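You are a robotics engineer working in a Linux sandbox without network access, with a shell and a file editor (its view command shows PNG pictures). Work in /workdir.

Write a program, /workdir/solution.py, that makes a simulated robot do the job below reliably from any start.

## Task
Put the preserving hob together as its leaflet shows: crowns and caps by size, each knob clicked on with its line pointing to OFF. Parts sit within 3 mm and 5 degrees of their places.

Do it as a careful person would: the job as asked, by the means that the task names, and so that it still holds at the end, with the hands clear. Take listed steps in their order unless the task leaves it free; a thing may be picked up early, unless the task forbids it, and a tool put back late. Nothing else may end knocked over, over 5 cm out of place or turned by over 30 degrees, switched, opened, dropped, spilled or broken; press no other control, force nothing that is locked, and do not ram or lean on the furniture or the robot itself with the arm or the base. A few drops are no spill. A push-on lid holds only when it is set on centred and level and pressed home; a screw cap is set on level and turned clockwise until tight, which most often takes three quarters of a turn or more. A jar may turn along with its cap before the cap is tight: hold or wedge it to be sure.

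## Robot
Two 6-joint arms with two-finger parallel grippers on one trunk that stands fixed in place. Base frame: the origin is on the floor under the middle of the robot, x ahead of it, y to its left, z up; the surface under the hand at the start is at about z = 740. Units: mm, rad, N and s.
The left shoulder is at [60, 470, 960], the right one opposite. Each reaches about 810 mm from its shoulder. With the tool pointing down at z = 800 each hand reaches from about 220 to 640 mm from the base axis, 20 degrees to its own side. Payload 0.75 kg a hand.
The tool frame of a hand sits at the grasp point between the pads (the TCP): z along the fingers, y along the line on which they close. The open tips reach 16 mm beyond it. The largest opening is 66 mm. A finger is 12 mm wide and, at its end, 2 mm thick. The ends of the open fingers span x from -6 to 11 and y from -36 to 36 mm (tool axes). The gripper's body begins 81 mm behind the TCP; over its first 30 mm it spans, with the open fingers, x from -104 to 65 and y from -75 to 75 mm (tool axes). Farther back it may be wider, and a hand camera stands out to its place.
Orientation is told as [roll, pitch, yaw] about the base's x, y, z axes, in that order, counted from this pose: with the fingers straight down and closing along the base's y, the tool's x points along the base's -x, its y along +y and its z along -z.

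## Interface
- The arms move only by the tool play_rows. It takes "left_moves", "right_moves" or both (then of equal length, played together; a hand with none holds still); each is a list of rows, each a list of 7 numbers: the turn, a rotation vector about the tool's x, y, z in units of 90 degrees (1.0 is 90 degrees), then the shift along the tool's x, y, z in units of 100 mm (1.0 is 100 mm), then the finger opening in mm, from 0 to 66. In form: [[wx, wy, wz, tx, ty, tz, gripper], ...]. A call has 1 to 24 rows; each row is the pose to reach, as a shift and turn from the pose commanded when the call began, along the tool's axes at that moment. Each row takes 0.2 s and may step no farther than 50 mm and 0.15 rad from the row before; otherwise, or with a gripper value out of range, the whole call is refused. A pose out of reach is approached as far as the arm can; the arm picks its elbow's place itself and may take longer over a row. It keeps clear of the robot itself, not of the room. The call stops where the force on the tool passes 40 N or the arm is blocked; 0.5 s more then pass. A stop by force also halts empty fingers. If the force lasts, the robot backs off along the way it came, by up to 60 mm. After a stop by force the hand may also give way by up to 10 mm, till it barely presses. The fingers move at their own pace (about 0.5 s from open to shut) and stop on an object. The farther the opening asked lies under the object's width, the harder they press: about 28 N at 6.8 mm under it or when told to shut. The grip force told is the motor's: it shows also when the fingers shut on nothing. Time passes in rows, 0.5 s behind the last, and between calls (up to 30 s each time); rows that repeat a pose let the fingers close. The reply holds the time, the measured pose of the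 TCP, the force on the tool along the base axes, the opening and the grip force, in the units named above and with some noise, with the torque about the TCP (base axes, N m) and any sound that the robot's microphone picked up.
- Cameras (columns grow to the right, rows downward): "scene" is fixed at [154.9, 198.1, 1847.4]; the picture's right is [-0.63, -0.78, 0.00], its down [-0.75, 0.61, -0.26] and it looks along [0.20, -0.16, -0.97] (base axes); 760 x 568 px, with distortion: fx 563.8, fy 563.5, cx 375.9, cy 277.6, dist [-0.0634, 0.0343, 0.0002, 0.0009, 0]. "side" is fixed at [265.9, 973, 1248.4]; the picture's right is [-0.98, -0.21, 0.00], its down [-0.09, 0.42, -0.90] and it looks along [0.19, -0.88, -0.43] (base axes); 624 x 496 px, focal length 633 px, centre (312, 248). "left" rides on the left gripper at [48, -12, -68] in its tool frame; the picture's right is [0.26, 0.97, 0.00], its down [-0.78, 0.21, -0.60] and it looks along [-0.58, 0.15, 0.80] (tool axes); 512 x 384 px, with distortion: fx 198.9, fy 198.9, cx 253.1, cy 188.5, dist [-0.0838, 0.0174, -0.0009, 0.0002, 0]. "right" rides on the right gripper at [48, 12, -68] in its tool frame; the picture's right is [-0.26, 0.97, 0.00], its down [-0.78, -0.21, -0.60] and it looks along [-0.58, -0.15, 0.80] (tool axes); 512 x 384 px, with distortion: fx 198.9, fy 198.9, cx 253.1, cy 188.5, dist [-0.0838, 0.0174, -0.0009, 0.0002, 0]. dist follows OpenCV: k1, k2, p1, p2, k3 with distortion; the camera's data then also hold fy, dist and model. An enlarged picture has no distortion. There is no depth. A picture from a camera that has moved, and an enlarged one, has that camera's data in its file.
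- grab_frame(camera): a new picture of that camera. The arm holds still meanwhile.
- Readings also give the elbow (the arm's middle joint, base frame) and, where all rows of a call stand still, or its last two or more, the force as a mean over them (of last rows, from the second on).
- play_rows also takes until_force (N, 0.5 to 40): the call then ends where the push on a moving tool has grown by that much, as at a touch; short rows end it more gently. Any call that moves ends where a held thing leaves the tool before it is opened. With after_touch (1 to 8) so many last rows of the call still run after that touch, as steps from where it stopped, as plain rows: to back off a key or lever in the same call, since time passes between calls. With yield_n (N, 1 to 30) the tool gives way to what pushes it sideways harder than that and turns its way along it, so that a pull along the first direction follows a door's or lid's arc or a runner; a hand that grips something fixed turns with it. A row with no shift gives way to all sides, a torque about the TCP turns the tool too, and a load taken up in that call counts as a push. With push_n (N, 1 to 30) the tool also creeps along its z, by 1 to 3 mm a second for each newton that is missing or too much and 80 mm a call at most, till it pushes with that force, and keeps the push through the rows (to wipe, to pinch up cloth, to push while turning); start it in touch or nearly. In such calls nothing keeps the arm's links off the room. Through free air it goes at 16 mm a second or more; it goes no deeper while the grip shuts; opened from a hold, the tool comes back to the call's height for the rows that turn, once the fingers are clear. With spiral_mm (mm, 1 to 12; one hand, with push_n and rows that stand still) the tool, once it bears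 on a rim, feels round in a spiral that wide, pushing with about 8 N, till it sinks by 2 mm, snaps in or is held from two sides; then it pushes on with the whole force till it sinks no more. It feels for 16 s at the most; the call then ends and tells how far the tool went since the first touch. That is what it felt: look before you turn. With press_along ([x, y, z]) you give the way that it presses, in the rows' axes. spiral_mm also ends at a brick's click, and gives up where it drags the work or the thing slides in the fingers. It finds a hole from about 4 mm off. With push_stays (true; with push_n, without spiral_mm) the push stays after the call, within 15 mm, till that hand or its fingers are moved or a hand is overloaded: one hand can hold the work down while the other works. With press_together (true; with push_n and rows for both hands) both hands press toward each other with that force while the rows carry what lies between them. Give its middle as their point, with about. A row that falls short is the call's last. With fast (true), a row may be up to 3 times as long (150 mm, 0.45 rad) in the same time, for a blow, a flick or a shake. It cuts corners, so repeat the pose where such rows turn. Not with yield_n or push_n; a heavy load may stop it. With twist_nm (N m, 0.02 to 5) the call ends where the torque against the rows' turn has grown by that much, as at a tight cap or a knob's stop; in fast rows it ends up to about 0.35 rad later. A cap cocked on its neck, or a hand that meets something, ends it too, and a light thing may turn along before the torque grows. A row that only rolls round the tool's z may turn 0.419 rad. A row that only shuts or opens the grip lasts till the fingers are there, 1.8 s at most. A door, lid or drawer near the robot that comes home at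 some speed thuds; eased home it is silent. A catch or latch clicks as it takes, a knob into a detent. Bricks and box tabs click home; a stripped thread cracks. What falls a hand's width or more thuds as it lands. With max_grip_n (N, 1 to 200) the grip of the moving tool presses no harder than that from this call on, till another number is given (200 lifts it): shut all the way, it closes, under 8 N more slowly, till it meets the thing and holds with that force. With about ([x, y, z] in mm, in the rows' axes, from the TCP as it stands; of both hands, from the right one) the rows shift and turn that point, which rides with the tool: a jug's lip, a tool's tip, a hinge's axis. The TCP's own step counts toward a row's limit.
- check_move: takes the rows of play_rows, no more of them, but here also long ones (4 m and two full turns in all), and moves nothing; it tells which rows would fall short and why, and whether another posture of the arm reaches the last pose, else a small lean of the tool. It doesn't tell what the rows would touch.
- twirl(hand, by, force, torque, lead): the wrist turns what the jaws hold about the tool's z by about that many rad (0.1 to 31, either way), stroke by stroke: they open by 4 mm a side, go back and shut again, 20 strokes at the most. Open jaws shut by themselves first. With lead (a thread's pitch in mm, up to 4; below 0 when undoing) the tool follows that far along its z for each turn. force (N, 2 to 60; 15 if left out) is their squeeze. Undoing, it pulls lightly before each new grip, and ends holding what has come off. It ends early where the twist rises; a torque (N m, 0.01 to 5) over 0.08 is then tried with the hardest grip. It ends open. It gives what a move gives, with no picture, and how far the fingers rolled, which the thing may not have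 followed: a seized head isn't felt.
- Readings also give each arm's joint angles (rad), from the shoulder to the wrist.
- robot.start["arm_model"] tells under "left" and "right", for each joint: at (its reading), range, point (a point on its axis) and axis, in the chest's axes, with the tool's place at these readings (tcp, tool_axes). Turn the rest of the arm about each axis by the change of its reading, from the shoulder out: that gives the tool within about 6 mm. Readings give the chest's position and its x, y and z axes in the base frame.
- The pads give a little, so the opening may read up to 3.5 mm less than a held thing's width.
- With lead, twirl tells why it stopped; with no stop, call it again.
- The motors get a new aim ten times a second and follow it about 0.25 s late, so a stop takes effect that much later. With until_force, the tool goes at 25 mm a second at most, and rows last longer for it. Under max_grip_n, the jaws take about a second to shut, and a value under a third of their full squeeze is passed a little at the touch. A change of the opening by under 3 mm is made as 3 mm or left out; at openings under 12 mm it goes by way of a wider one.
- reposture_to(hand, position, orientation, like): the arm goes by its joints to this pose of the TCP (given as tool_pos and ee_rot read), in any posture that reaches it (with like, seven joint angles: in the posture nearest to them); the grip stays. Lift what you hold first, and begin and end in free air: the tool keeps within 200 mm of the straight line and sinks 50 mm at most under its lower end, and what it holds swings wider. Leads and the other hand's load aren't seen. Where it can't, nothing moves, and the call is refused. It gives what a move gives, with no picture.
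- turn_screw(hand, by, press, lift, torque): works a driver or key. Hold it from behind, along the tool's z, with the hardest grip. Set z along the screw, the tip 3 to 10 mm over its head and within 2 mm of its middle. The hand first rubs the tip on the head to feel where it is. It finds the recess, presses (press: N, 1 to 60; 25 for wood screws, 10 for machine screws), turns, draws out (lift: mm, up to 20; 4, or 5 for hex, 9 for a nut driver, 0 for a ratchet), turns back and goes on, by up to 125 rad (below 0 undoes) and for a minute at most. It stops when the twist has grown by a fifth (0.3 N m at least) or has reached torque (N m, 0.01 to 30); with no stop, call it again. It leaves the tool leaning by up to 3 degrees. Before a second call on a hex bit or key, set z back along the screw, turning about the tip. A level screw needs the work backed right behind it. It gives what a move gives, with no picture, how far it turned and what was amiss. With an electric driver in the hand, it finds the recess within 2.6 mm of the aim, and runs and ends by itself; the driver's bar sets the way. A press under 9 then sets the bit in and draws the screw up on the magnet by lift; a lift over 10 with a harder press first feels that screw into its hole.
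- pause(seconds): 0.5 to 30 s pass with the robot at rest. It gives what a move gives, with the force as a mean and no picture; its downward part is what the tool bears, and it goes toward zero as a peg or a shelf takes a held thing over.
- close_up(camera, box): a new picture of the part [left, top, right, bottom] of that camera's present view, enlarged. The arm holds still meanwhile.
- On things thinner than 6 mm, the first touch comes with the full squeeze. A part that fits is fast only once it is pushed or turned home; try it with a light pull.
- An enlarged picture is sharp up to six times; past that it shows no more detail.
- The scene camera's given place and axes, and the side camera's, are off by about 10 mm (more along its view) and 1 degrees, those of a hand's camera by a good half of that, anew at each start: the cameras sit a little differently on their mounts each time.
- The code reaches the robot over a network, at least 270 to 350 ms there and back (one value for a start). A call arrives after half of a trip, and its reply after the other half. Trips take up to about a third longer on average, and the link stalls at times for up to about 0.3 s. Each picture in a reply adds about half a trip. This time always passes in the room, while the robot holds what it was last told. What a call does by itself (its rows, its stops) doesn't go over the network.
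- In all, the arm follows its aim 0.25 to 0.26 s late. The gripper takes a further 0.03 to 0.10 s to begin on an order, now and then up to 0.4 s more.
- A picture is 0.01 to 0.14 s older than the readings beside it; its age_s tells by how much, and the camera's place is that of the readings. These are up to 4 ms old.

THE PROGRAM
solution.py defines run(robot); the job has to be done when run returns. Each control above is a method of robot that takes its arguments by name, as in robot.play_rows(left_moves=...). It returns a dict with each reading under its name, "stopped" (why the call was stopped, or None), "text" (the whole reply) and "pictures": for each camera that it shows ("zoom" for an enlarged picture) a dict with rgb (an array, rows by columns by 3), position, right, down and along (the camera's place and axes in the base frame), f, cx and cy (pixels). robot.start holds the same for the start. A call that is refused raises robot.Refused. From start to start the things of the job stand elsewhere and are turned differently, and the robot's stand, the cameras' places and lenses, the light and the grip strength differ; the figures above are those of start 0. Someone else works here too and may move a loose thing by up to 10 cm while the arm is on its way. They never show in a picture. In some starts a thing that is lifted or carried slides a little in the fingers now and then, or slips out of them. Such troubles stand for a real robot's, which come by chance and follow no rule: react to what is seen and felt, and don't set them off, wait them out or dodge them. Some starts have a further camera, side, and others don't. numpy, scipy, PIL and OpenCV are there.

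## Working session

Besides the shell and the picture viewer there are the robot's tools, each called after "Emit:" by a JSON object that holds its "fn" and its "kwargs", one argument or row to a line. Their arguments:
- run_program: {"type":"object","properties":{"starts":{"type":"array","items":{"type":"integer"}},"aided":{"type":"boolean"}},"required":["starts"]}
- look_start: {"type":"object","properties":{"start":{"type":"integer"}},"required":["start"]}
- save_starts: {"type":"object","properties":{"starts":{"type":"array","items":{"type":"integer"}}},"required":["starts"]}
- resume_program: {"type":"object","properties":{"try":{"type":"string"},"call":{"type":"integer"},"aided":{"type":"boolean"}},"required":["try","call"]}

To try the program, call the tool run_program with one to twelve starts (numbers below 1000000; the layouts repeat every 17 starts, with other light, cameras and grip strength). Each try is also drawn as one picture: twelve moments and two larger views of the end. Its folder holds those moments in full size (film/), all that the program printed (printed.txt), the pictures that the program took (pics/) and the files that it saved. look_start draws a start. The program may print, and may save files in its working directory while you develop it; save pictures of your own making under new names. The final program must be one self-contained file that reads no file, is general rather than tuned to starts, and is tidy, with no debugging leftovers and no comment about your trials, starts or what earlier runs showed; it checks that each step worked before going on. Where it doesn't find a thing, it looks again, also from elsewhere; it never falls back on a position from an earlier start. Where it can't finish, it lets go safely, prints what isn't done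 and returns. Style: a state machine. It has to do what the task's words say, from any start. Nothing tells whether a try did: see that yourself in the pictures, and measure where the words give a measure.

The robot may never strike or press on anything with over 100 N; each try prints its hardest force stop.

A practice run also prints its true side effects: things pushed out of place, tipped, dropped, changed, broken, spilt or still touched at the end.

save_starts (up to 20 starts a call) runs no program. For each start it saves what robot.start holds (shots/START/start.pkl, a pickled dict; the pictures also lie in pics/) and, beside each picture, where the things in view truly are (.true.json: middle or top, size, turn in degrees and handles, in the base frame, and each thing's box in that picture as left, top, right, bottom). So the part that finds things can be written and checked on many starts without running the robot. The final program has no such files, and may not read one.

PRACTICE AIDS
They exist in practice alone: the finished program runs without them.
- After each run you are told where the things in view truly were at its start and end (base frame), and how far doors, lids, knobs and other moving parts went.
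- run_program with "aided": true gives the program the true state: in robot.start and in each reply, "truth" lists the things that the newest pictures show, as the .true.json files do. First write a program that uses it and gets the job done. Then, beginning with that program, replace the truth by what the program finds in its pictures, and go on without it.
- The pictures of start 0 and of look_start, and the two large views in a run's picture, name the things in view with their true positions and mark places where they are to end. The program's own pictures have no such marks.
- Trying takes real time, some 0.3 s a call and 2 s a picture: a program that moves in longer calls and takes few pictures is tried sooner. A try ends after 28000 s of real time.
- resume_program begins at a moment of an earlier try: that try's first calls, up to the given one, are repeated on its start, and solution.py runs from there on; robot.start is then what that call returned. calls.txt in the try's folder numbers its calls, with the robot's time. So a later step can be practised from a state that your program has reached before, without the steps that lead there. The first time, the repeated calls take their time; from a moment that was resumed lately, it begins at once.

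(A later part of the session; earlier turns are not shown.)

```bash
cd /workdir; awk '/^\[620 /,/^\[730 /' runs/012_start2/log.txt | cut -c1-220
```

```text
[620 903s 545r] choose 
[620 903s 545r] approach pan support left tilt 40 from [366.5 234.7 740. ] to [593.9  12.  782. ] seat 1 cost 5.4
      mv 622 d [324.4   9.2   0. ] miss [-1.  -1.  -2.4  0.4  0.4 -0.3] F [-6.9  9.6 -1.4] w 22.5 
      mv 623 d [   1.     1.  -158.9] miss [ 0.4 -1.1  0.6 -0.5  0.1  0.1] F [-0.2 -0.9  2.5] w 22.5 
    stand #120 pic626 pan support share 0.97 n 342 x [-0.2  1.   2.1  0.1 -0.3 -0.1] doubt [0.1 0.  0.1 0.1 0.1 0.1] 
      mv 626 d [ -1.4   0.7 -11.6] miss [ 0.2  1.1  0.2 -0.1 -0.2  0.2] F [ 1.3 -0.4  3.5] w 22.5 
    stand #121 pic629 pan support share 0.95 n 320 x [-0.1  0.   0.1  0.   0.1  0. ] doubt [0.1 0.  0.1 0.1 0.1 0.1] 
[628 921s 551r] grasp 
      mv 629 d [ -0.2  -1.2 -14.1] miss [-0.5  1.   0.   0.3 -0.1 -0.1] F [-4.6  7.1  3.5] w 22.5 
      mv 630 d [  0.5  -1.  -14. ] miss [-0.4 -0.2 -0.9  0.2  0.   0. ] F [-5.2  8.3  2.5] w 22.5 
      mv 632 d [ 0.3  0.6 31. ] miss [-1.3 -0.1 -4.7  0.2  0.3  0.1] F [ 6.5 -7.8 -7.6] w 6.5 
    held #122 pic635 pan support share 0.75 n 197 x [ 0.1  0.7  0.5  0.2 -0.   0.4] doubt [0.1 0.1 0.1 0.1 0.1 0.1] w 6.5 lean 0.6
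[634 929s 555r] transport 
      mv 635 d [ 0.  -0.  85.1] miss [-1.5  0.4 -1.8  0.   0.3 -0. ] F [ 0.3 -1.7 -8. ] w 6.5 
      mv 636 d [ 205.5 -195.6    1.8] miss [-1.5  2.2  1.7  0.6  0.2  0.4] F [-14.7  17.   -2.5] w 6.5 
      mv 637 d [  1.7  -2.5 -51.7] miss [ 0.3 -0.1  1.1 -0.5  0.1  0.1] F [-1.5  0.7  1.4] w 6.5 
[637 937s 559r] align 
    held #123 pic640 pan support share 0.63 n 164 x [ 0.  -0.1 -1.6 -0.4  0.7 -0.1] doubt [0.1 0.1 0.2 0.1 0.2 0.1] w 6.5 lean 1.0
    hob #124 pic640 hob share 1.00 n 96 x [-0.4  0.3  0.1 -0.1 -0.2 -0. ] doubt [0.9 0.6 0.7 0.4 0.4 0.3] [ 0.3  0.1 -0.1 -0.  -0.1  0. ]
    OFF [-2.2 -0.1 20.7 -0.2  1.2  0.3] TRUTH off [ 0.  0. 18.] tilt 1 yaw 180.0
[639 937s 561r] lower 
      mv 640 d [ 1.3  0.5 -9.1] miss [ 1.3  1.5  0.8 -0.   0.1  0.3] F [ 1.  -2.5  1.3] w 6.5 h 14.8  off [ 2.  1. 12.] tilt 1 yaw 180.0
      mv 641 d [-1.3 -1.5 -6.3] miss [ 0.2 -0.5 -0.8 -0.3 -0.1  0. ] F [ 0.  -1.6  0.4] w 6.5 h 7.7  off [ 2. -1.  5.] tilt 1 yaw 180.0
      mv 642 d [-0.2  0.5 -7.7] miss [-0.3 -0.6  2.4 -0.3 -0.3 -0.3] F [-4.4  6.2  2.7] w 6.5 h 2.6  off [ 1. -1.  0.] tilt 0 yaw 180.0
      mv 643 d [ 0.3  0.6 -5.4] miss [ 0.  -1.   5.3 -0.1 -0.3  0.1] F [-13.8  17.4   4.3] w 6.5 h 2.5  off [ 1. -1.  0.] tilt 0 yaw 180.0
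      mv 644 d [-0.   1.   6.1] miss [-0.6 -2.2  1.7 -0.1 -0.2 -0.6] F [ 15.6 -19.8  -7.2] w 6.5 h 10.2  off [ 1. -2.  8.] tilt 0 yaw 179.0
      mv 645 d [ 0.6  2.2 -4.2] miss [-0.  -0.4  2.6 -0.4 -0.1  0.2] F [ 1.3 -2.  -0.9] w 6.5 h 8.6  off [1. 0. 6.] tilt 0 yaw -180.0
      mv 646 d [ 0.   0.4 -2.6] miss [-0.6  0.9 -1.5  0.   0.1  0.2] F [-11.4  14.2  -0.1] w 6.5 h 4.4  off [0. 1. 1.] tilt 1 yaw 180.0
      mv 647 d [ 0.6 -0.9  1.5] miss [-0.5  0.8 -1.4  0.1  0.2  0.1] F [-12.8  16.5  -1.4] w 6.5 h 4.5  off [0. 1. 1.] tilt 1 yaw 180.0
      mv 648 d [ 0.5 -0.8 -7.1] miss [ 0.3 -0.3  5.2 -0.2 -0.2  0.1] F [-4.1  3.3  4.2] w 6.5 h 2.7  off [1. 0. 0.] tilt 0 yaw -180.0
      mv 649 d [-0.3  0.3  6.1] miss [-0.4  0.8 -2.5  0.3  0.1  0. ] F [  8.8 -12.9  -7.7] w 6.5 h 6.1  off [1. 1. 3.] tilt 1 yaw 180.0
      mv 650 d [ 0.1 -1.2 -0. ] miss [ 1.5 -1.   1.5 -0.5 -0.3 -0.1] F [ 13.8 -19.8  -6.4] w 6.5 h 7.9  off [ 2. -2.  5.] tilt 0 yaw 180.0
      mv 651 d [-1.5  1.  -1.5] miss [ 0.6  0.2  1.3 -0.1 -0.1  0. ] F [ 3.4 -6.1 -6.4] w 6.5 h 7.5  off [2. 0. 5.] tilt 0 yaw 180.0
      mv 652 d [-0.6 -0.2 -9.8] miss [ 0.4  0.6  4.5  0.1 -0.5  0.3] F [-7.3  8.2  4.6] w 6.5 h 2.4  off [1. 0. 0.] tilt 0 yaw 180.0
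      mv 653 d [-0.2 -0.1  6.2] miss [-0.2  0.3 -0.9  0.6 -0.1 -0.2] F [ 7.  -9.8 -8.2] w 6.5 h 7.6  off [1. 1. 4.] tilt 1 yaw 180.0
      mv 654 d [ 0.7 -0.3 -1.6] miss [-1.1  0.6 -0.1  0.1  0.2  0.1] F [ 0.5 -2.  -6.6] w 6.5 h 5.7  off [0. 1. 2.] tilt 1 yaw 180.0
      mv 655 d [ 1.1 -0.6  0.1] miss [ 0.  -0.3 -1.  -0.2  0.1  0.1] F [-14.7  16.4   0. ] w 6.5 h 4.9  off [1. 0. 1.] tilt 1 yaw 180.0
      mv 656 d [-0.   0.3 -7.5] miss [ 0.1 -1.3  5.7 -0.4 -0.4  0.1] F [ 0.2 -4.5  4.6] w 6.5 h 3.4  off [ 1. -1.  0.] tilt 1 yaw 180.0
      mv 657 d [-0.6  1.3  6.2] miss [-0.8  0.2 -4.1  0.3  0.3  0.1] F [ 0.2 -1.6 -9.4] w 6.5 h 5.2  off [0. 1. 1.] tilt 1 yaw 180.0
      mv 658 d [0.5 0.2 1.6] miss [ 0.2 -0.  -1.3  0.1  0.1 -0.2] F [ 14.7 -20.9  -6.6] w 6.5 h 5.5  off [1. 1. 1.] tilt 1 yaw 180.0
      mv 659 d [-0.2  0.  -7.2] miss [ 0.6 -0.6  4.3 -0.4 -0.7 -0. ] F [ 1.9 -7.   2.7] w 6.5 h 3.0  off [1. 0. 0.] tilt 0 yaw 180.0
      mv 660 d [-0.4  0.2  6.3] miss [-1.   0.6 -4.9  0.1  0.1 -0.2] F [-9.7 11.4 -3.2] w 6.5 h 4.0  off [0. 1. 0.] tilt 1 yaw 180.0
[660 977s 597r] back_off 
      mv 661 d [ 1.  -0.6 14.9] miss [ 0.7  1.1  0.6  0.3 -0.  -0.1] F [ 6.1 -8.2 -7.7] w 6.5 
[661 980s 598r] align 
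    held #125 pic664 pan support share 0.64 n 169 x [ 0.2 -0.  -0.2 -0.3  1.4 -0.1] doubt [0.1 0.1 0.2 0.1 0.1 0.1] w 6.5 lean 1.3
    hob #126 pic664 hob share 0.87 n 135 x [ 0.1 -0.1 -0.2 -0.  -0.2 -0.1] doubt [0.2 0.3 0.3 0.2 0.2 0.1] [ 0.2 -0.1  0.  -0.  -0.2  0. ]
    OFF [ 0.1  1.5 20.4  0.4  1.4  0.1] TRUTH off [ 2.  1. 18.] tilt 1 yaw 180.0
[663 980s 600r] lower 
      mv 664 d [-0.7 -1.2 -5.5] miss [ 0.3 -0.2  2.4 -0.3 -0.1  0.3] F [ 15.8 -17.5  -7.8] w 6.5 h 16.5  off [ 2.  0. 13.] tilt 1 yaw 180.0
      mv 665 d [-0.3  0.2 -7.9] miss [-0.4 -0.5  2.9 -0.3  0.   0.1] F [ 1.1 -0.7  0.9] w 6.5 h 11.4  off [ 1. -1.  8.] tilt 1 yaw 180.0
      mv 666 d [ 0.4  0.5 -2.9] miss [-0.3 -0.5  0.7 -0.2 -0.1 -0. ] F [ 2.  -2.4  0.4] w 6.5 h 9.2  off [ 1. -1.  6.] tilt 1 yaw 180.0
      mv 667 d [ 0.3  0.5 -9.2] miss [ 0.8 -1.8  7.4 -0.4 -0.7 -0.3] F [-2.6  3.7  3.3] w 6.5 h 7.8  off [ 2. -2.  4.] tilt 1 yaw 179.0
      mv 668 d [-0.8  1.8  3.6] miss [-0.7 -0.6 -1.8  0.5 -0.1 -0.4] F [ 4.6 -4.  -8.8] w 6.5 h 9.3  off [ 0. -1.  5.] tilt 1 yaw 179.0
      mv 669 d [ 0.7  0.6 -9.2] miss [-0.5 -0.1  3.3  0.  -0.  -0.1] F [-9.1 10.3  0.8] w 6.5 h 3.3  off [0. 0. 0.] tilt 1 yaw 179.0
      mv 670 d [ 0.5  0.1 -6.3] miss [ 0.2 -0.8  5.2 -0.4 -0.2  0.3] F [-16.1  16.5   1.9] w 6.5 h 2.3  off [ 1. -1.  0.] tilt 0 yaw 180.0
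      mv 671 d [-0.2  0.8  6.1] miss [ 0.6  0.4 -0.2  0.1  0.1  0.1] F [ 4.5 -8.5 -9.2] w 6.5 h 8.1  off [1. 1. 5.] tilt 0 yaw 180.0
      mv 672 d [-0.8 -0.8 -2.3] miss [ 0.3  1.   0.2 -0.2 -0.   0.1] F [ 12.5 -17.1  -8.3] w 6.5 h 6.0  off [1. 1. 4.] tilt 0 yaw 180.0
      mv 673 d [-0.3 -1.  -0.2] miss [ 0.5  1.8  1.3  0.  -0.   0.3] F [-12.1  15.4  -0.9] w 6.5 h 7.1  off [1. 2. 4.] tilt 0 yaw 180.0
      mv 674 d [-0.5 -1.8 -1.3] miss [ 0.7  1.6  0.8  0.  -0.   0.3] F [-13.5  16.2  -0.7] w 6.5 h 6.6  off [1. 1. 4.] tilt 0 yaw 180.0
      mv 675 d [-0.7 -1.6 -9.3] miss [ 1.3 -0.9  6.9 -0.4 -0.2 -0.1] F [-13.2  15.4   3.2] w 6.5 h 4.3  off [ 1. -1.  0.] tilt 1 yaw 180.0
      mv 676 d [-1.1  1.3  6.1] miss [ 1.3 -1.9  2.3 -0.3 -0.4 -0.4] F [ 12.9 -17.3  -8.3] w 6.5 h 12.7  off [ 2. -2.  9.] tilt 1 yaw 180.0
      mv 677 d [-0.8  1.9 -4.8] miss [-1.1  0.  -0.5 -0.3  0.2 -0.1] F [ 2.9 -3.2 -0.4] w 6.5 h 7.1  off [0. 0. 2.] tilt 2 yaw 180.0
      mv 678 d [ 1.1 -0.   0.5] miss [-0.6  0.5 -1.  -0.1  0.1 -0.1] F [-13.6  16.3  -0.3] w 6.5 h 6.8  off [0. 1. 2.] tilt 2 yaw 180.0
      mv 679 d [ 0.6 -0.5 -7.5] miss [ 0.7 -0.7  4.9 -0.1 -0.1  0.2] F [-12.1  13.1   2.5] w 6.5 h 4.2  off [2. 0. 0.] tilt 1 yaw -180.0
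      mv 680 d [-1.2  0.7  6. ] miss [ 0.2 -0.2 -0.8  0.2  0.1 -0.3] F [ 13.9 -18.6  -8.3] w 6.5 h 9.3  off [1. 0. 5.] tilt 1 yaw 180.0
      mv 681 d [-0.5  0.6 -1.7] miss [ 0.8 -0.5  2.1  0.  -0.1  0.1] F [ 5.7 -7.7 -7.1] w 6.5 h 9.8  off [1. 0. 5.] tilt 1 yaw 180.0
      mv 682 d [-0.8  0.5 -2.1] miss [ 1.2 -0.2  2.8 -0.1 -0.1  0.3] F [ 12.2 -16.1  -5.7] w 6.5 h 10.5  off [1. 0. 6.] tilt 1 yaw 180.0
      mv 683 d [-1.2  0.2 -2.8] miss [ 0.8  0.7  0.8 -0.1 -0.1  0.3] F [ 14.2 -16.7  -6.1] w 6.5 h 8.6  off [1. 1. 4.] tilt 1 yaw -180.0
      mv 684 d [-0.8 -0.7 -9.3] miss [ 0.8 -0.8  4.2 -0.3 -0.4  0. ] F [-11.6  15.7   3.5] w 6.5 h 3.5  off [1. 0. 0.] tilt 1 yaw 180.0
      mv 685 d [-0.6  0.4  6.2] miss [-1.3  0.7 -4.   0.3  0.3  0.1] F [ 0.7 -2.4 -9.1] w 6.5 h 5.4  off [0. 1. 1.] tilt 1 yaw 180.0
[685 1021s 628r] back_off 
      mv 686 d [ 1.3 -0.7 13.5] miss [ 0.4 -1.9  3.5 -0.4 -0.4 -0.3] F [ 14.4 -18.8  -7. ] w 6.5 
[686 1022s 630r] align 
    held #127 pic689 pan support share 0.57 n 165 x [ 0.8  0.1  0.5 -0.4  4.1 -0. ] doubt [0.1 0.1 0.2 0.1 0.1 0.1] w 6.5 lean 3.6
    hob #128 pic689 hob share 0.91 n 139 x [ 0.5  0.2 -0.1  0.1 -0.3  0. ] doubt [0.2 0.4 0.3 0.3 0.2 0.1] [ 0.1  0.1 -0.3 -0.  -0.2 -0.1]
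    OFF [-2.4 -1.7 20.4 -0.1  3.9  0.2] TRUTH off [ 0. -2. 15.] tilt 3 yaw 180.0
[688 1022s 632r] lower 
      mv 689 d [-0.5  2.1 -7.9] miss [-1.2 -1.  -2.2  0.2  0.4 -0.1] F [ 14.3 -18.9  -8.5] w 6.5 h 11.6  off [ 0. -1.  9.] tilt 0 yaw 180.0
      mv 690 d [ 1.2  1.  -3.3] miss [-1.  -0.9 -0.1 -0.1 -0.2 -0.2] F [ 12.6 -17.3  -8. ] w 6.5 h 8.5  off [ 0. -1.  6.] tilt 1 yaw 179.0
      mv 691 d [1.  0.9 0.1] miss [ 0.7  0.4  0.3 -0.1 -0.2 -0.2] F [-2.5  1.6 -0.2] w 6.5 h 8.9  off [2. 0. 6.] tilt 1 yaw 179.0
      mv 692 d [-0.7 -0.4 -0.3] miss [-0.2  1.5 -1.1  0.3  0.1 -0.1] F [-10.5  12.9  -1.2] w 6.5 h 7.4  off [1. 2. 5.] tilt 1 yaw 179.0
      mv 693 d [ 0.2 -1.5 -7.4] miss [ 0.7  0.1  3.1 -0.4 -0.3  0.4] F [-7.6  8.6  2.4] w 6.5 h 3.3  off [1. 1. 0.] tilt 1 yaw -180.0
      mv 694 d [-0.7 -0.1 -6.1] miss [ 0.7 -0.4  6.1 -0.4 -0.3  0.3] F [-10.   10.2   3.2] w 6.5 h 3.2  off [1. 0. 0.] tilt 0 yaw 180.0
      mv 695 d [-0.7  0.4  6.1] miss [ 0.5  0.1  1.  -0.  -0.2  0.3] F [  8.5 -11.1  -8.4] w 6.5 h 10.3  off [1. 1. 7.] tilt 1 yaw -180.0
      mv 696 d [-0.5 -0.1 -3.5] miss [-0.1  0.1  0.8  0.  -0.1 -0.2] F [ 13.  -17.   -7.8] w 6.5 h 7.5  off [0. 0. 4.] tilt 1 yaw 180.0
      mv 697 d [ 0.1 -0.1 -9.3] miss [ 1.  -0.3  5.2 -0.3 -0.3  0.2] F [-13.4  15.2   3.8] w 6.5 h 3.5  off [1. 0. 0.] tilt 1 yaw -180.0
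      mv 698 d [-1.   0.3  6.1] miss [ 0.7  0.2  0.7 -0.  -0.   0.2] F [  6.7 -11.1  -9. ] w 6.5 h 10.2  off [1. 1. 7.] tilt 1 yaw -180.0
      mv 699 d [-1.  -0.6 -3.2] miss [ 0.7  0.7  2.1 -0.2 -0.   0.3] F [ 1.2 -2.   0.9] w 6.5 h 9.1  off [1. 0. 5.] tilt 1 yaw -180.0
      mv 700 d [-0.7 -0.7 -2.1] miss [ 0.5  0.8 -0.3 -0.1  0.1  0.3] F [-0.6  2.2  1.5] w 6.5 h 6.6  off [1. 1. 3.] tilt 1 yaw -180.0
      mv 701 d [-0.5 -0.8  0.3] miss [ 0.   0.4 -2.6 -0.   0.2 -0.2] F [ 2.3 -4.3  0. ] w 6.5 h 4.2  off [0. 0. 0.] tilt 1 yaw 180.0
      mv 702 d [-0.  -0.4 -7.1] miss [ 1.  -0.6  5.9 -0.2 -0.3 -0.1] F [-12.   12.7   3.6] w 6.5 h 3.3  off [ 1. -1.  0.] tilt 1 yaw 180.0
      mv 703 d [-0.7  1.   6.2] miss [-0.4  0.1 -2.7  0.5  0.2  0. ] F [ 0.6 -2.2 -9.8] w 6.5 h 6.5  off [0. 1. 2.] tilt 1 yaw 180.0
      mv 704 d [ 0.9 -0.1  0.2] miss [-0.7 -0.6 -0.6 -0.  -0.1 -0.2] F [ 13.7 -19.6  -7.8] w 6.5 h 6.3  off [0. 0. 2.] tilt 1 yaw 180.0
      mv 705 d [ 0.7  0.6 -7.9] miss [ 0.8 -1.3  5.6 -0.7 -0.5  0.1] F [-12.5  15.3   2. ] w 6.5 h 4.1  off [ 1. -1.  0.] tilt 1 yaw 180.0
      mv 706 d [-1.3  1.3  6.2] miss [-0.2  1.1 -1.4  0.1  0.1  0.2] F [ 2.5 -3.8 -8.7] w 6.5 h 8.7  off [0. 2. 4.] tilt 2 yaw 180.0
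      mv 707 d [-0.  -0.7 -1.1] miss [ 0.6 -0.1  1.  -0.3 -0.1  0.2] F [ 12.9 -18.5  -7.7] w 6.5 h 8.6  off [0. 1. 4.] tilt 1 yaw 180.0
      mv 708 d [-0.6  0.1 -9.5] miss [ 0.6 -1.   5.4 -0.5 -0.3 -0.2] F [ 0.4 -1.2  2.7] w 6.5 h 4.6  off [1. 0. 0.] tilt 1 yaw 179.0
      mv 709 d [-0.3  0.5  6.1] miss [ 0.2  1.  -0.8  0.1 -0.  -0. ] F [ 0.8 -0.6 -8.4] w 6.5 h 9.8  off [0. 1. 5.] tilt 1 yaw 180.0
[709 1063s 661r] back_off 
      mv 710 d [-0.2 -1.   9.2] miss [ 0.1  1.4 -1.2  0.3  0.1 -0. ] F [ 1.  -0.6 -9.2] w 6.5 
[710 1064s 661r] align 
    held #129 pic713 pan support share 0.55 n 161 x [ 0.3 -0.1 -0.1 -0.3  2.3  0.1] doubt [0.1 0.1 0.2 0.1 0.1 0.1] w 6.5 lean 2.1
    hob #130 pic713 hob share 0.95 n 111 x [ 0.1 -0.2  0.2 -0.   0.   0. ] doubt [0.8 0.3 0.7 0.3 0.3 0.1] [ 0.  -0.1 -0.2  0.   0.   0. ]
    OFF [-1.8  1.9 17.4  0.4  2.1  0. ] TRUTH off [ 1.  2. 14.] tilt 1 yaw 180.0
[712 1064s 663r] lower 
      mv 713 d [ 0.4 -1.7 -3.6] miss [-1.  -2.1  2.1 -0.4  0.3 -0.2] F [ 12.2 -16.   -7.3] w 6.5 h 16.0  off [ 0. -3. 14.] tilt 1 yaw 179.0
      mv 714 d [ 1.   2.1 -7.6] miss [-1.2 -0.1  0.4 -0.4 -0.2 -0.2] F [-4.3  5.5  0. ] w 6.5 h 9.0  off [ 0. -1.  6.] tilt 1 yaw 179.0
      mv 715 d [ 1.2  0.1 -0.4] miss [-0.7 -0.3  0.8  0.1  0.  -0.2] F [-11.1  14.9  -0.9] w 6.5 h 9.3  off [ 0. -1.  7.] tilt 0 yaw 179.0
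      mv 716 d [ 0.7  0.3 -9.3] miss [ 0.2 -1.4  2.5 -0.1 -0.1  0.1] F [-5.1  5.3  0.7] w 6.5 h 2.5  off [ 1. -1.  0.] tilt 0 yaw -180.0
      mv 717 d [-0.2  1.4 -5.5] miss [ 0.3 -1.4  5.5 -0.3 -0.3  0.2] F [-8.8 11.3  4.6] w 6.5 h 2.6  off [ 1. -1.  0.] tilt 0 yaw -180.0
      mv 718 d [-0.3  1.4  6.2] miss [-0.4 -0.5 -0.3  0.2 -0.3 -0.3] F [ 12.6 -17.7  -8.9] w 6.5 h 8.4  off [ 1. -1.  6.] tilt 0 yaw 180.0
      mv 719 d [ 0.4  0.5 -2.2] miss [-0.   0.1  1.4  0.1 -0.2  0. ] F [-8.6 11.2  0.2] w 6.5 h 7.6  off [1. 0. 5.] tilt 0 yaw 180.0
      mv 720 d [ 0.  -0.1 -9.9] miss [ 0.3 -1.3  5.1 -0.4 -0.2  0.2] F [-7.9  7.7  3.6] w 6.5 h 2.8  off [ 1. -1.  0.] tilt 0 yaw -180.0
      mv 721 d [-0.3  1.3  6.1] miss [-0.3  0.2 -2.7  0.1  0.1  0.2] F [  7.8 -12.3  -9. ] w 6.5 h 6.0  off [1. 0. 3.] tilt 0 yaw 180.0
      mv 722 d [ 0.  -0.6 -8.3] miss [ 0.9 -0.3  5.6 -0.6 -0.2  0.3] F [-1.8 -0.3  3.4] w 6.5 h 3.5  off [ 1. -1.  0.] tilt 1 yaw -180.0
      mv 723 d [-0.6  0.8  6.1] miss [-0.1  0.4 -2.4  0.2  0.2  0.2] F [  6.3  -8.6 -10.4] w 6.5 h 7.0  off [0. 1. 3.] tilt 1 yaw 180.0
      mv 724 d [ 0.6 -0.4 -0.1] miss [-0.3 -0.1  0.6  0.   0.2  0.2] F [ 1.7 -5.1 -7.7] w 6.5 h 7.5  off [1. 0. 4.] tilt 1 yaw 180.0
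      mv 725 d [ 0.3  0.1 -9.1] miss [ 2.1 -0.9  7.3 -0.8 -0.6  0. ] F [ 0.4 -1.4  2.7] w 6.5 h 6.0  off [ 3. -1.  0.] tilt 2 yaw 180.0
      mv 726 d [-2.6  0.9  5.2] miss [ 0.9  0.2  0.3  0.1 -0.1  0. ] F [ 1.5 -2.6 -8.8] w 6.5 h 11.4  off [1. 1. 5.] tilt 3 yaw 180.0
      mv 727 d [-1.2  0.2 -2.8] miss [ 0.9 -0.4  1.2 -0.2 -0.3 -0. ] F [ 14.3 -17.7  -8.2] w 6.5 h 9.9  off [1. 0. 4.] tilt 2 yaw 180.0
      mv 728 d [-0.9  0.4 -1.2] miss [ 0.3  0.7  1.   0.1 -0.1  0. ] F [  8.7 -11.2  -8.3] w 6.5 h 9.5  off [0. 1. 3.] tilt 3 yaw 180.0
      mv 729 d [-0.3 -0.7 -9.5] miss [ 0.5 -0.5  5.4 -0.2 -0.4 -0. ] F [-8.4 10.7  2. ] w 6.5 h 5.6  off [1. 0. 0.] tilt 2 yaw 180.0
      mv 730 d [-0.3  0.1  5.6] miss [ 0.3  0.7 -2.1  0.2  0.1  0.1] F [ 1.1 -0.2 -9.5] w 6.5 h 8.8  off [0. 1. 3.] tilt 3 yaw 180.0
[730 1101s 689r] back_off 
```

```bash
cd /workdir; awk '/^\[51 /,/^\[133 /' runs/012_start10/log.txt | cut -c1-240; awk '/^\[51 /,/^\[67 /' runs/012_start4/log.txt | cut -c1-240
```

```text
[51 73s 62r] choose 
[51 73s 63r] approach mixer tube left tilt 0 from [363.9 199.8 740. ] to [612.  223.4 762. ] seat 0 cost 0.6
      mv 52 d [325.8   2.    0. ] miss [-2.1 -0.4 -3.7  0.4  0.1 -0.2] F [-7.3  5.  -3.2] w 37.0 
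      mv 53 d [   2.1    0.4 -159.1] miss [ 2.8 -1.3  2.9 -0.2 -0.2 -0. ] F [ 1.3 -1.2  4.2] w 37.0 
    stand #0 pic56 mixer tube share 0.78 n 92 x [-0.4 -0.   0.6 -0.   0.2  0. ] doubt [0.2 0.1 0.6 0.2 0.3 0. ] 
      mv 56 d [ -3.    1.5 -24.3] miss [ 0.1  1.3  0.6 -0.2 -0.3  0.1] F [ 1.2 -0.8  2.5] w 37.0 
    stand #1 pic59 mixer tube share 0.88 n 113 x [-0.1 -0.2 -0.2 -0.1  0.   0. ] doubt [0.1 0.1 0.5 0.2 0.3 0. ] 
[58 87s 69r] grasp 
      mv 59 d [ -0.3  -1.3 -14.8] miss [-0.3  1.9 -0.5  0.1  0.3  0.1] F [-1.4 -0.3  3.2] w 37.0 
      mv 60 d [ 0.3 -1.9  0.5] miss [ 0.1  1.6 -1.1 -0.1  0.2  0.1] F [ 1.7 -0.5  2.1] w 37.0 
      mv 61 d [-0.1 -1.6  1.1] miss [-0.3  1.  -0.2  0.2  0.4  0.1] F [-4.1  5.   1.2] w 37.0 
      mv 62 d [  0.3  -1.  -18.8] miss [ 1.9 -0.9  0.9 -0.4 -0.1  0.1] F [ 1.2 -1.   3.4] w 37.0 
      mv 63 d [-1.9  0.9 -0.9] miss [ 1.4 -0.4  0.5 -0.3 -0.   0.2] F [1.3 0.4 2.5] w 37.0 
      mv 64 d [-1.4  0.4 -0.5] miss [ 0.5  1.5 -1.1  0.2 -0.  -0.2] F [ 2.3 -1.4  1.9] w 37.0 
      mv 65 d [-0.5 -1.5  1.1] miss [-1.1 -0.4  0.2  0.1 -0.2  0.1] F [ 6.  -5.1 -4.5] w 37.0 
      mv 67 d [ 1.   0.4 19.6] miss [-1.5  0.2 -1.3  0.4 -0.   0.1] F [-1.1  0.4 -6.2] w 18.8 
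    held #2 pic70 mixer tube share 0.84 n 78 x [-0.3 -0.7  1.2  0.4  1.2 -0.1] doubt [0.4 0.2 0.6 0.3 0.5 2.3] w 18.8 lean 1.7
[69 101s 76r] transport 
      mv 70 d [ 0.  -0.  55.2] miss [-1.4  1.7 -0.  -0.1  0.2 -0.4] F [-1.2 -0.4 -5.8] w 18.8 
      mv 71 d [250.6  21.8   0. ] miss [ 0.1 -0.2 -2.  -0.1  0.2 -0.2] F [-17.    7.1  -0.4] w 18.8 
      mv 72 d [-0.1  0.2 -8. ] miss [ 0.2  0.4  0.2 -0.1 -0.   0.5] F [ 4.5 -1.9  1.5] w 18.8 
[72 108s 80r] align 
    held #3 pic75 mixer tube share 0.78 n 74 x [ 0.8 -0.2  1.4 -0.2 -0.3  0.1] doubt [0.4 0.2 0.6 0.3 0.5 2.3] w 18.8 lean 0.4
    hob #4 pic75 hob share 0.93 n 237 x [-0.9  0.5  0.6  0.1  0.1 -0. ] doubt [0.2 0.2 0.2 0.1 0.2 0.1] [ 0.1 -0.   0.  -0.   0.1  0. ]
    OFF [-1.9  0.  39.5  0.3 -0.3  0.5] TRUTH off [-2.  2. 40.] tilt 1 yaw 68.0
[74 108s 82r] lower 
      mv 75 d [ 1.4 -1.  -6.3] miss [-0.4  0.6  1.2  0.2 -0.3  0.2] F [-11.4   4.7   0.4] w 18.8 h 35.2  off [ 0.  1. 35.] tilt 1 yaw 67.0
      mv 76 d [ 0.4 -0.6 -6.7] miss [ 0.4  0.5  0.8  0.3 -0.   0.2] F [-16.9   6.9   0.5] w 18.8 h 29.3  off [ 0.  1. 29.] tilt 1 yaw 67.0
      mv 77 d [-0.4 -0.5 -9.3] miss [ 2.6 -1.3  4.7 -0.2 -0.7 -0.2] F [-3.1  0.6  5.6] w 18.8 h 24.7  off [ 2. -1. 25.] tilt 1 yaw 67.0
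      mv 78 d [-2.6  1.3  6. ] miss [ 1.2 -0.7  1.7 -0.2 -0.3 -0.1] F [11.3 -3.9 -4.2] w 18.8 h 32.3  off [ 1.  0. 32.] tilt 1 yaw 67.0
      mv 79 d [-1.2  0.7 -4.2] miss [ 0.6 -1.   2.8 -0.3 -0.2 -0.1] F [ 1.3 -2.   2.5] w 18.8 h 30.9  off [ 0. -1. 31.] tilt 1 yaw 67.0
      mv 80 d [-0.6  1.  -2.8] miss [-1.4  1.  -2.3  0.3  0.5  0. ] F [-11.    4.5   0.2] w 18.8 h 25.9  off [-2.  1. 26.] tilt 0 yaw 67.0
      mv 81 d [ 1.4 -1.   2.3] miss [-1.1  0.9 -0.3  0.3  0.2  0. ] F [ 5.9 -2.5 -3.3] w 18.8 h 27.9  off [-1.  1. 28.] tilt 0 yaw 67.0
      mv 82 d [ 1.1 -0.9 -8.2] miss [ 0.6  0.  -0.2 -0.1 -0.1  0.1] F [-0.9  0.1  2.8] w 18.8 h 19.4  off [ 1.  0. 20.] tilt 1 yaw 67.0
      mv 83 d [-0.6 -0.  -7. ] miss [ 0.4 -0.2  0.3 -0.2 -0.1  0.1] F [-3.9  0.5  1.8] w 18.8 h 12.8  off [ 0.  0. 13.] tilt 1 yaw 67.0
      mv 84 d [-0.4  0.2 -4.8] miss [ 0.4  0.2  1.  -0.2 -0.3  0.2] F [ 3.5 -1.2  1.6] w 18.8 h 9.0  off [0. 0. 9.] tilt 1 yaw 68.0
[84 125s 92r] check 
    held #5 pic87 mixer tube share 0.43 n 40 x [-0.4 -0.  -0.8 -1.2 -6.3  0.1] doubt [0.4 0.2 0.8 0.4 0.5 2.3] w 18.8 lean 6.7
    hob #6 pic87 hob share 0.92 n 157 x [-0.4 -0.1  0.1  0.1  0.2 -0.1] doubt [0.1 0.1 0.2 0.1 0.2 0.1] [ 0.  -0.2 -0.   0.   0.2  0. ]
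    OFF [ 4.   1.3  9.6  1.3 -6.8  0. ] TRUTH off [0. 1. 9.] tilt 1 yaw 68.0
[86 125s 93r] back_off 
      mv 87 d [-0.6 -0.2 29.3] miss [-14.4   8.7 -13.5   1.9   3.2   0.2] F [ 6.2 -1.  17.3] w 18.8 
[87 130s 95r] align 
    held #7 pic90 mixer tube share 0.67 n 54 x [-0.1 -0.4 -1.8 -0.3 -9.2 -0. ] doubt [0.3 0.1 0.5 0.5 0.3 2.3] w 18.8 lean 5.5
    hob #8 pic90 hob share 0.76 n 198 x [-0.5  0.8 -1.4 -0.2 -0.1  0.2] doubt [0.1 0.2 0.3 0.1 0.1 0.1] [ 0.1  0.4  0.2  0.1 -0.1 -0.2]
    OFF [-13.9  -5.2  26.   -0.7  -5.3   0.8] TRUTH off [-15.   8.  24.] tilt 5 yaw 69.0
[89 130s 98r] lower 
      mv 90 d [15.2 -7.8  8.1] miss [-38.7  22.9 -35.5  -1.    3.5   1.4] F [-3.4  4.1 16.1] w 18.5 h -1.5  off [-30.  18.  20.] tilt 109 yaw 38.0
      mv 91 d [ 38.7 -22.9  30. ] miss [-39.4  23.2 -30.2  -1.    3.5   1.4] F [14.7 -4.2 21.6] w 18.5 h -1.7  off [-31.  18.  20.] tilt 109 yaw 38.0
      mv 92 d [ 39.4 -23.2  30.2] miss [-39.5  23.3 -30.2  -1.1   3.3   1.5] F [11.2 -2.3 27.5] w 18.5 h -1.7  off [-31.  18.  20.] tilt 109 yaw 38.0
    STOP 93 play_rows stopped in row 3 (left hand): the force on the tool passed its limit at 40 N (the readings are from after the stop); the commanded pose is now the measured one
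      mv 93 d [ 39.5 -23.3  30.2] miss [-39.2  22.9 -30.5  -1.4   3.1   1.4] F [17.7 -8.   1.8] w 18.5 h -1.9  off [-31.  18.  20.] tilt 109 yaw 39.0
      mv 95 d [ 39.2 -22.9  10. ] miss [-45.9  21.7  -9.9   2.1   4.   -0.4] F [ 1.1  1.8 15.3] w 18.5 h -1.8  off [-37.  15.  21.] tilt 106 yaw 38.0
[95 141s 104r] check 
    held #9 pic98 mixer tube share 0.33 n 24 x [ 2.2  0.4  1.3  0.4 -6.5  0.1] doubt [0.4 0.5 1.  2.1 0.7 2.3] w 18.5 lean 2.7
    hob #10 pic98 hob share 0.59 n 136 x [ 0.6 -0.1 -0.1 -0.2  0.1 -0. ] doubt [0.1 0.1 0.2 0.2 0.1 0.1] [-0.3  0.3 -0.2  0.2 -0.  -0. ]
    OFF [-48.4 -16.4  -2.2  -1.7  -2.3  -0.3] TRUTH off [-37.  15.  21.] tilt 106 yaw 38.0
[97 141s 106r] back_off 
    STOP 98 play_rows stopped in row 5 (left hand): the force on the tool passed its limit at 40 N (the readings are from after the stop); the commanded pose is now the measured one
      mv 98 d [ 46.5 -23.7  41.2] miss [-63.6  27.2 -45.5  -0.9   4.1  -0.6] F [ 4.2 -2.   1.8] w 18.5 
[98 144s 107r] align 
    held #11 pic101 mixer tube share 0.32 n 24 x [-0.1  0.5  0.5  0.5  0.2  0.2] doubt [0.5 0.4 1.3 2.1 0.7 2.3] w 18.5 lean 4.6
    hob #12 pic101 hob share 0.66 n 115 x [-0.  -0.2  0.1 -0.1  0.  -0. ] doubt [0.1 0.2 0.3 0.2 0.1 0.1] [-0.2 -0.1 -0.3  0.1 -0.  -0. ]
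    OFF [-66.2 -26.8  -6.7  -4.    2.5  -0.6] TRUTH off [-54.  19.  17.] tilt 101 yaw 40.0
[100 144s 109r] lower 
      mv 101 d [ 63.4 -28.   40.8] miss [-70.4  25.  -40.6   1.    5.8  -1.7] F [-7.5  4.   2.7] w 18.5 h -6.3  off [-61.  15.  17.] tilt 99 yaw 40.0
      mv 102 d [ 70.4 -25.   35.1] miss [-71.4  25.5 -35.1   1.3   5.9  -1.7] F [-10.1   5.4   7.7] w 18.5 h -6.4  off [-62.  16.  17.] tilt 98 yaw 40.0
      mv 103 d [ 71.4 -25.5  35.1] miss [-73.   26.2 -35.2   1.3   6.   -1.7] F [14.9 -6.  11.7] w 18.5 h -6.4  off [-63.  16.  17.] tilt 98 yaw 40.0
      mv 104 d [ 73.  -26.2  35.2] miss [-73.5  26.5 -34.9   1.7   5.9  -2. ] F [ 7.8 -2.5 15.7] w 18.5 h -6.1  off [-64.  16.  17.] tilt 98 yaw 40.0
      mv 105 d [ 73.5 -26.5  14.4] miss [-73.9  26.8 -14.6   1.9   5.6  -2.2] F [17.4 -9.1 20. ] w 18.5 h -6.4  off [-64.  16.  17.] tilt 98 yaw 40.0
[105 151s 112r] check 
    held #13 pic108 mixer tube share 0.37 n 31 x [-0.  -0.6  0.6  2.   1.5  0.7] doubt [0.5 0.3 1.2 1.  0.5 2.2] w 18.5 lean 8.3
    hob #14 pic108 hob share 0.64 n 130 x [ 1.  -0.1  0.4  0.1 -0.   0.1] doubt [0.1 0.2 0.2 0.1 0.1 0.1] [-0.6  0.4  0.2 -0.1  0.  -0. ]
    OFF [-74.6 -35.8  -6.9  -4.5   7.   -2. ] TRUTH off [-64.  16.  17.] tilt 98 yaw 40.0
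[107 151s 114r] back_off 
      mv 108 d [ 73.7 -25.6  46.4] miss [-80.8  27.4 -45.9   2.5  10.   -2.6] F [12.4 -5.5 18.3] w 18.5 
[108 154s 115r] align 
    held #15 pic111 mixer tube share 0.35 n 29 x [-0.1  0.2 -0.   0.4  0.   0. ] doubt [0.5 0.3 1.3 0.9 0.5 2.2] w 18.5 lean 10.6
    hob #16 pic111 hob share 0.65 n 108 x [ 0.7 -0.   0.1  0.  -0.1 -0. ] doubt [0.1 0.2 0.3 0.2 0.2 0.1] [-0.2  0.4  0.3 -0.  -0.   0. ]
    OFF [-81.9 -39.7  -6.4  -5.5   9.1  -2.5] TRUTH off [-71.  18.  18.] tilt 96 yaw 40.0
[110 154s 117r] lower 
      mv 111 d [ 80.7 -27.4  41.1] miss [-83.3  28.5 -41.1   2.9  11.   -2.8] F [18.6 -9.2 22.3] w 18.5 h -6.2  off [-73.  19.  18.] tilt 95 yaw 40.0
      mv 112 d [ 83.3 -28.5  35.6] miss [-85.   28.8 -35.5   3.2  11.2  -3. ] F [ 7.  -3.  22.5] w 18.5 h -6.0  off [-75.  19.  18.] tilt 95 yaw 40.0
      mv 113 d [ 85.  -28.8  35.5] miss [-92.   31.1 -35.2   4.5  12.7  -3.3] F [20.1 -9.5 24.7] w 18.5 h -5.4  off [-81.  21.  19.] tilt 93 yaw 41.0
      mv 114 d [ 92.  -31.1  35.2] miss [-100.6   33.8  -34.9    5.8   15.1   -3.5] F [ 9.4 -5.1 25.3] w 18.5 h -4.7  off [-90.  24.  19.] tilt 91 yaw 42.0
    STOP 115 play_rows stopped in row 6 (left hand): the force on the tool passed its limit at 40 N (the readings are from after the stop); the commanded pose is now the measured one
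      mv 115 d [100.6 -33.8  14.4] miss [-108.    36.4  -14.4    7.3   16.7   -4. ] F [16.1 -8.9  0.8] w 18.5 h -4.3  off [-97.  26.  19.] tilt 88 yaw 42.0
[115 162s 121r] let_go 
      mv 117 d [-0.  0. 35.] miss [  1.9  19.3 -35.8   7.3  -0.7   3.1] F [ 2.5 -3.2  7. ] w 37.8 
[117 165s 123r] retreat 
      mv 119 d [-25.4  13.6 197.6] miss [  23.1   -9.  -196.9    2.     0.1    0.3] F [ 3.  -2.4  5.5] w 37.5 
      mv 120 d [-460.7  -80.9  196.9] miss [ 189.1   -4.6 -152.3    9.9  -17.6   17.2] F [ 7.  -8.5 -2. ] w 36.7 
[120 170s 125r] survey 
    loose 14 seated 0
[129 170s 134r] choose 
[129 170s 134r] approach mixer tube left tilt 8 from [384.5 -32.5 740. ] to [612.  223.4 762. ] seat 0 cost 0.6
    STOP 130 play_rows stopped in row 5 (left hand): the force on the tool passed its limit at 44 N (the readings are from after the stop) (hand on the robot's body); the commanded pose is now the measured one
      mv 130 d [ 0.  0. 30.] miss [ 70.6 -15.9 -75.8   3.3  -6.5   4.9] F [ 2.5 -5.7 -4. ] w 37.5 
[130 178s 135r] retreat 
      mv 132 d [  0.   -0.  198.3] miss [44.5 -6.3 35.  14.5 -8.8 11.1] F [ 0.8 -1.4 -4.3] w 37.5 
      mv 133 d [-302.4   26.9  -35. ] miss [ 31.4 -28.   37.4  11.2 -11.8   1.8] F [ 0.1 -7.1  2.5] w 37.5 
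[133 185s 138r] survey 
[51 72s 58r] choose 
[51 72s 58r] approach mixer tube left tilt 0 from [368.1 289.3 740. ] to [528.8 142.1 762. ] seat 0 cost 0.8
      mv 52 d [327.4  93.2   0. ] miss [-3.2 -0.4 -3.1  0.5  0.4 -0.1] F [-5.3  3.4 -1.8] w 37.1 
      mv 53 d [   3.2    0.4 -159.8] miss [ 3.2 -1.   0.7 -0.3 -0.5 -0. ] F [ 0.4 -0.9  2.5] w 37.1 
    stand #0 pic56 mixer tube share 0.71 n 84 x [ 0.8 -0.1  1.5 -0.1  0.2 -0. ] doubt [0.1 0.1 0.6 0.2 0.2 0. ] 
      mv 56 d [ -2.4   0.5 -21.1] miss [ 0.   0.7  0.7 -0.1 -0.1  0.1] F [ 1.1 -1.9  4.2] w 37.1 
    stand #1 pic59 mixer tube share 0.68 n 85 x [-0.2  0.1  0.  -0.  -0.1 -0. ] doubt [0.1 0.1 0.5 0.2 0.2 0. ] 
[58 86s 63r] grasp 
      mv 59 d [ -0.1  -0.5 -14.7] miss [-0.3  0.9 -0.3 -0.   0.1  0.1] F [ 1.  -0.8  4.4] w 37.1 
      mv 60 d [  0.3  -0.9 -18.7] miss [-0.3 -0.3  0.7  0.   0.1  0.4] F [ 1.9 -0.9  3.7] w 37.1 
    STOP 62 play_rows stopped in row 7 (left hand): the held thing left the tool; the commanded pose is now the measured one
      mv 62 d [ 1.   0.4 20. ] miss [-1.1 -0.9 -0.4  0.1  0.4 -0.1] F [-0.4  0.5  0.9] w 0.0 
[62 94s 66r] let_go 
      mv 64 d [ 0. -0. 35.] miss [ 2.6 -1.6  5.2 -0.2 -0.5 -0.3] F [ 0.2  0.2 -5.7] w 37.1 
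[64 97s 68r] retreat 
      mv 66 d [  0.    0.  153.6] miss [-2.2  0.3 -4.1  0.4  0.7 -0.4] F [ 0.7  1.1 -4.4] w 37.1 
      mv 67 d [-327.3  -88.1    4.1] miss [ 0.1 -2.4  1.2 -0.3  0.3  0.6] F [ 0.6 -7.9  1.2] w 37.1 
[67 104s 70r] survey 
```

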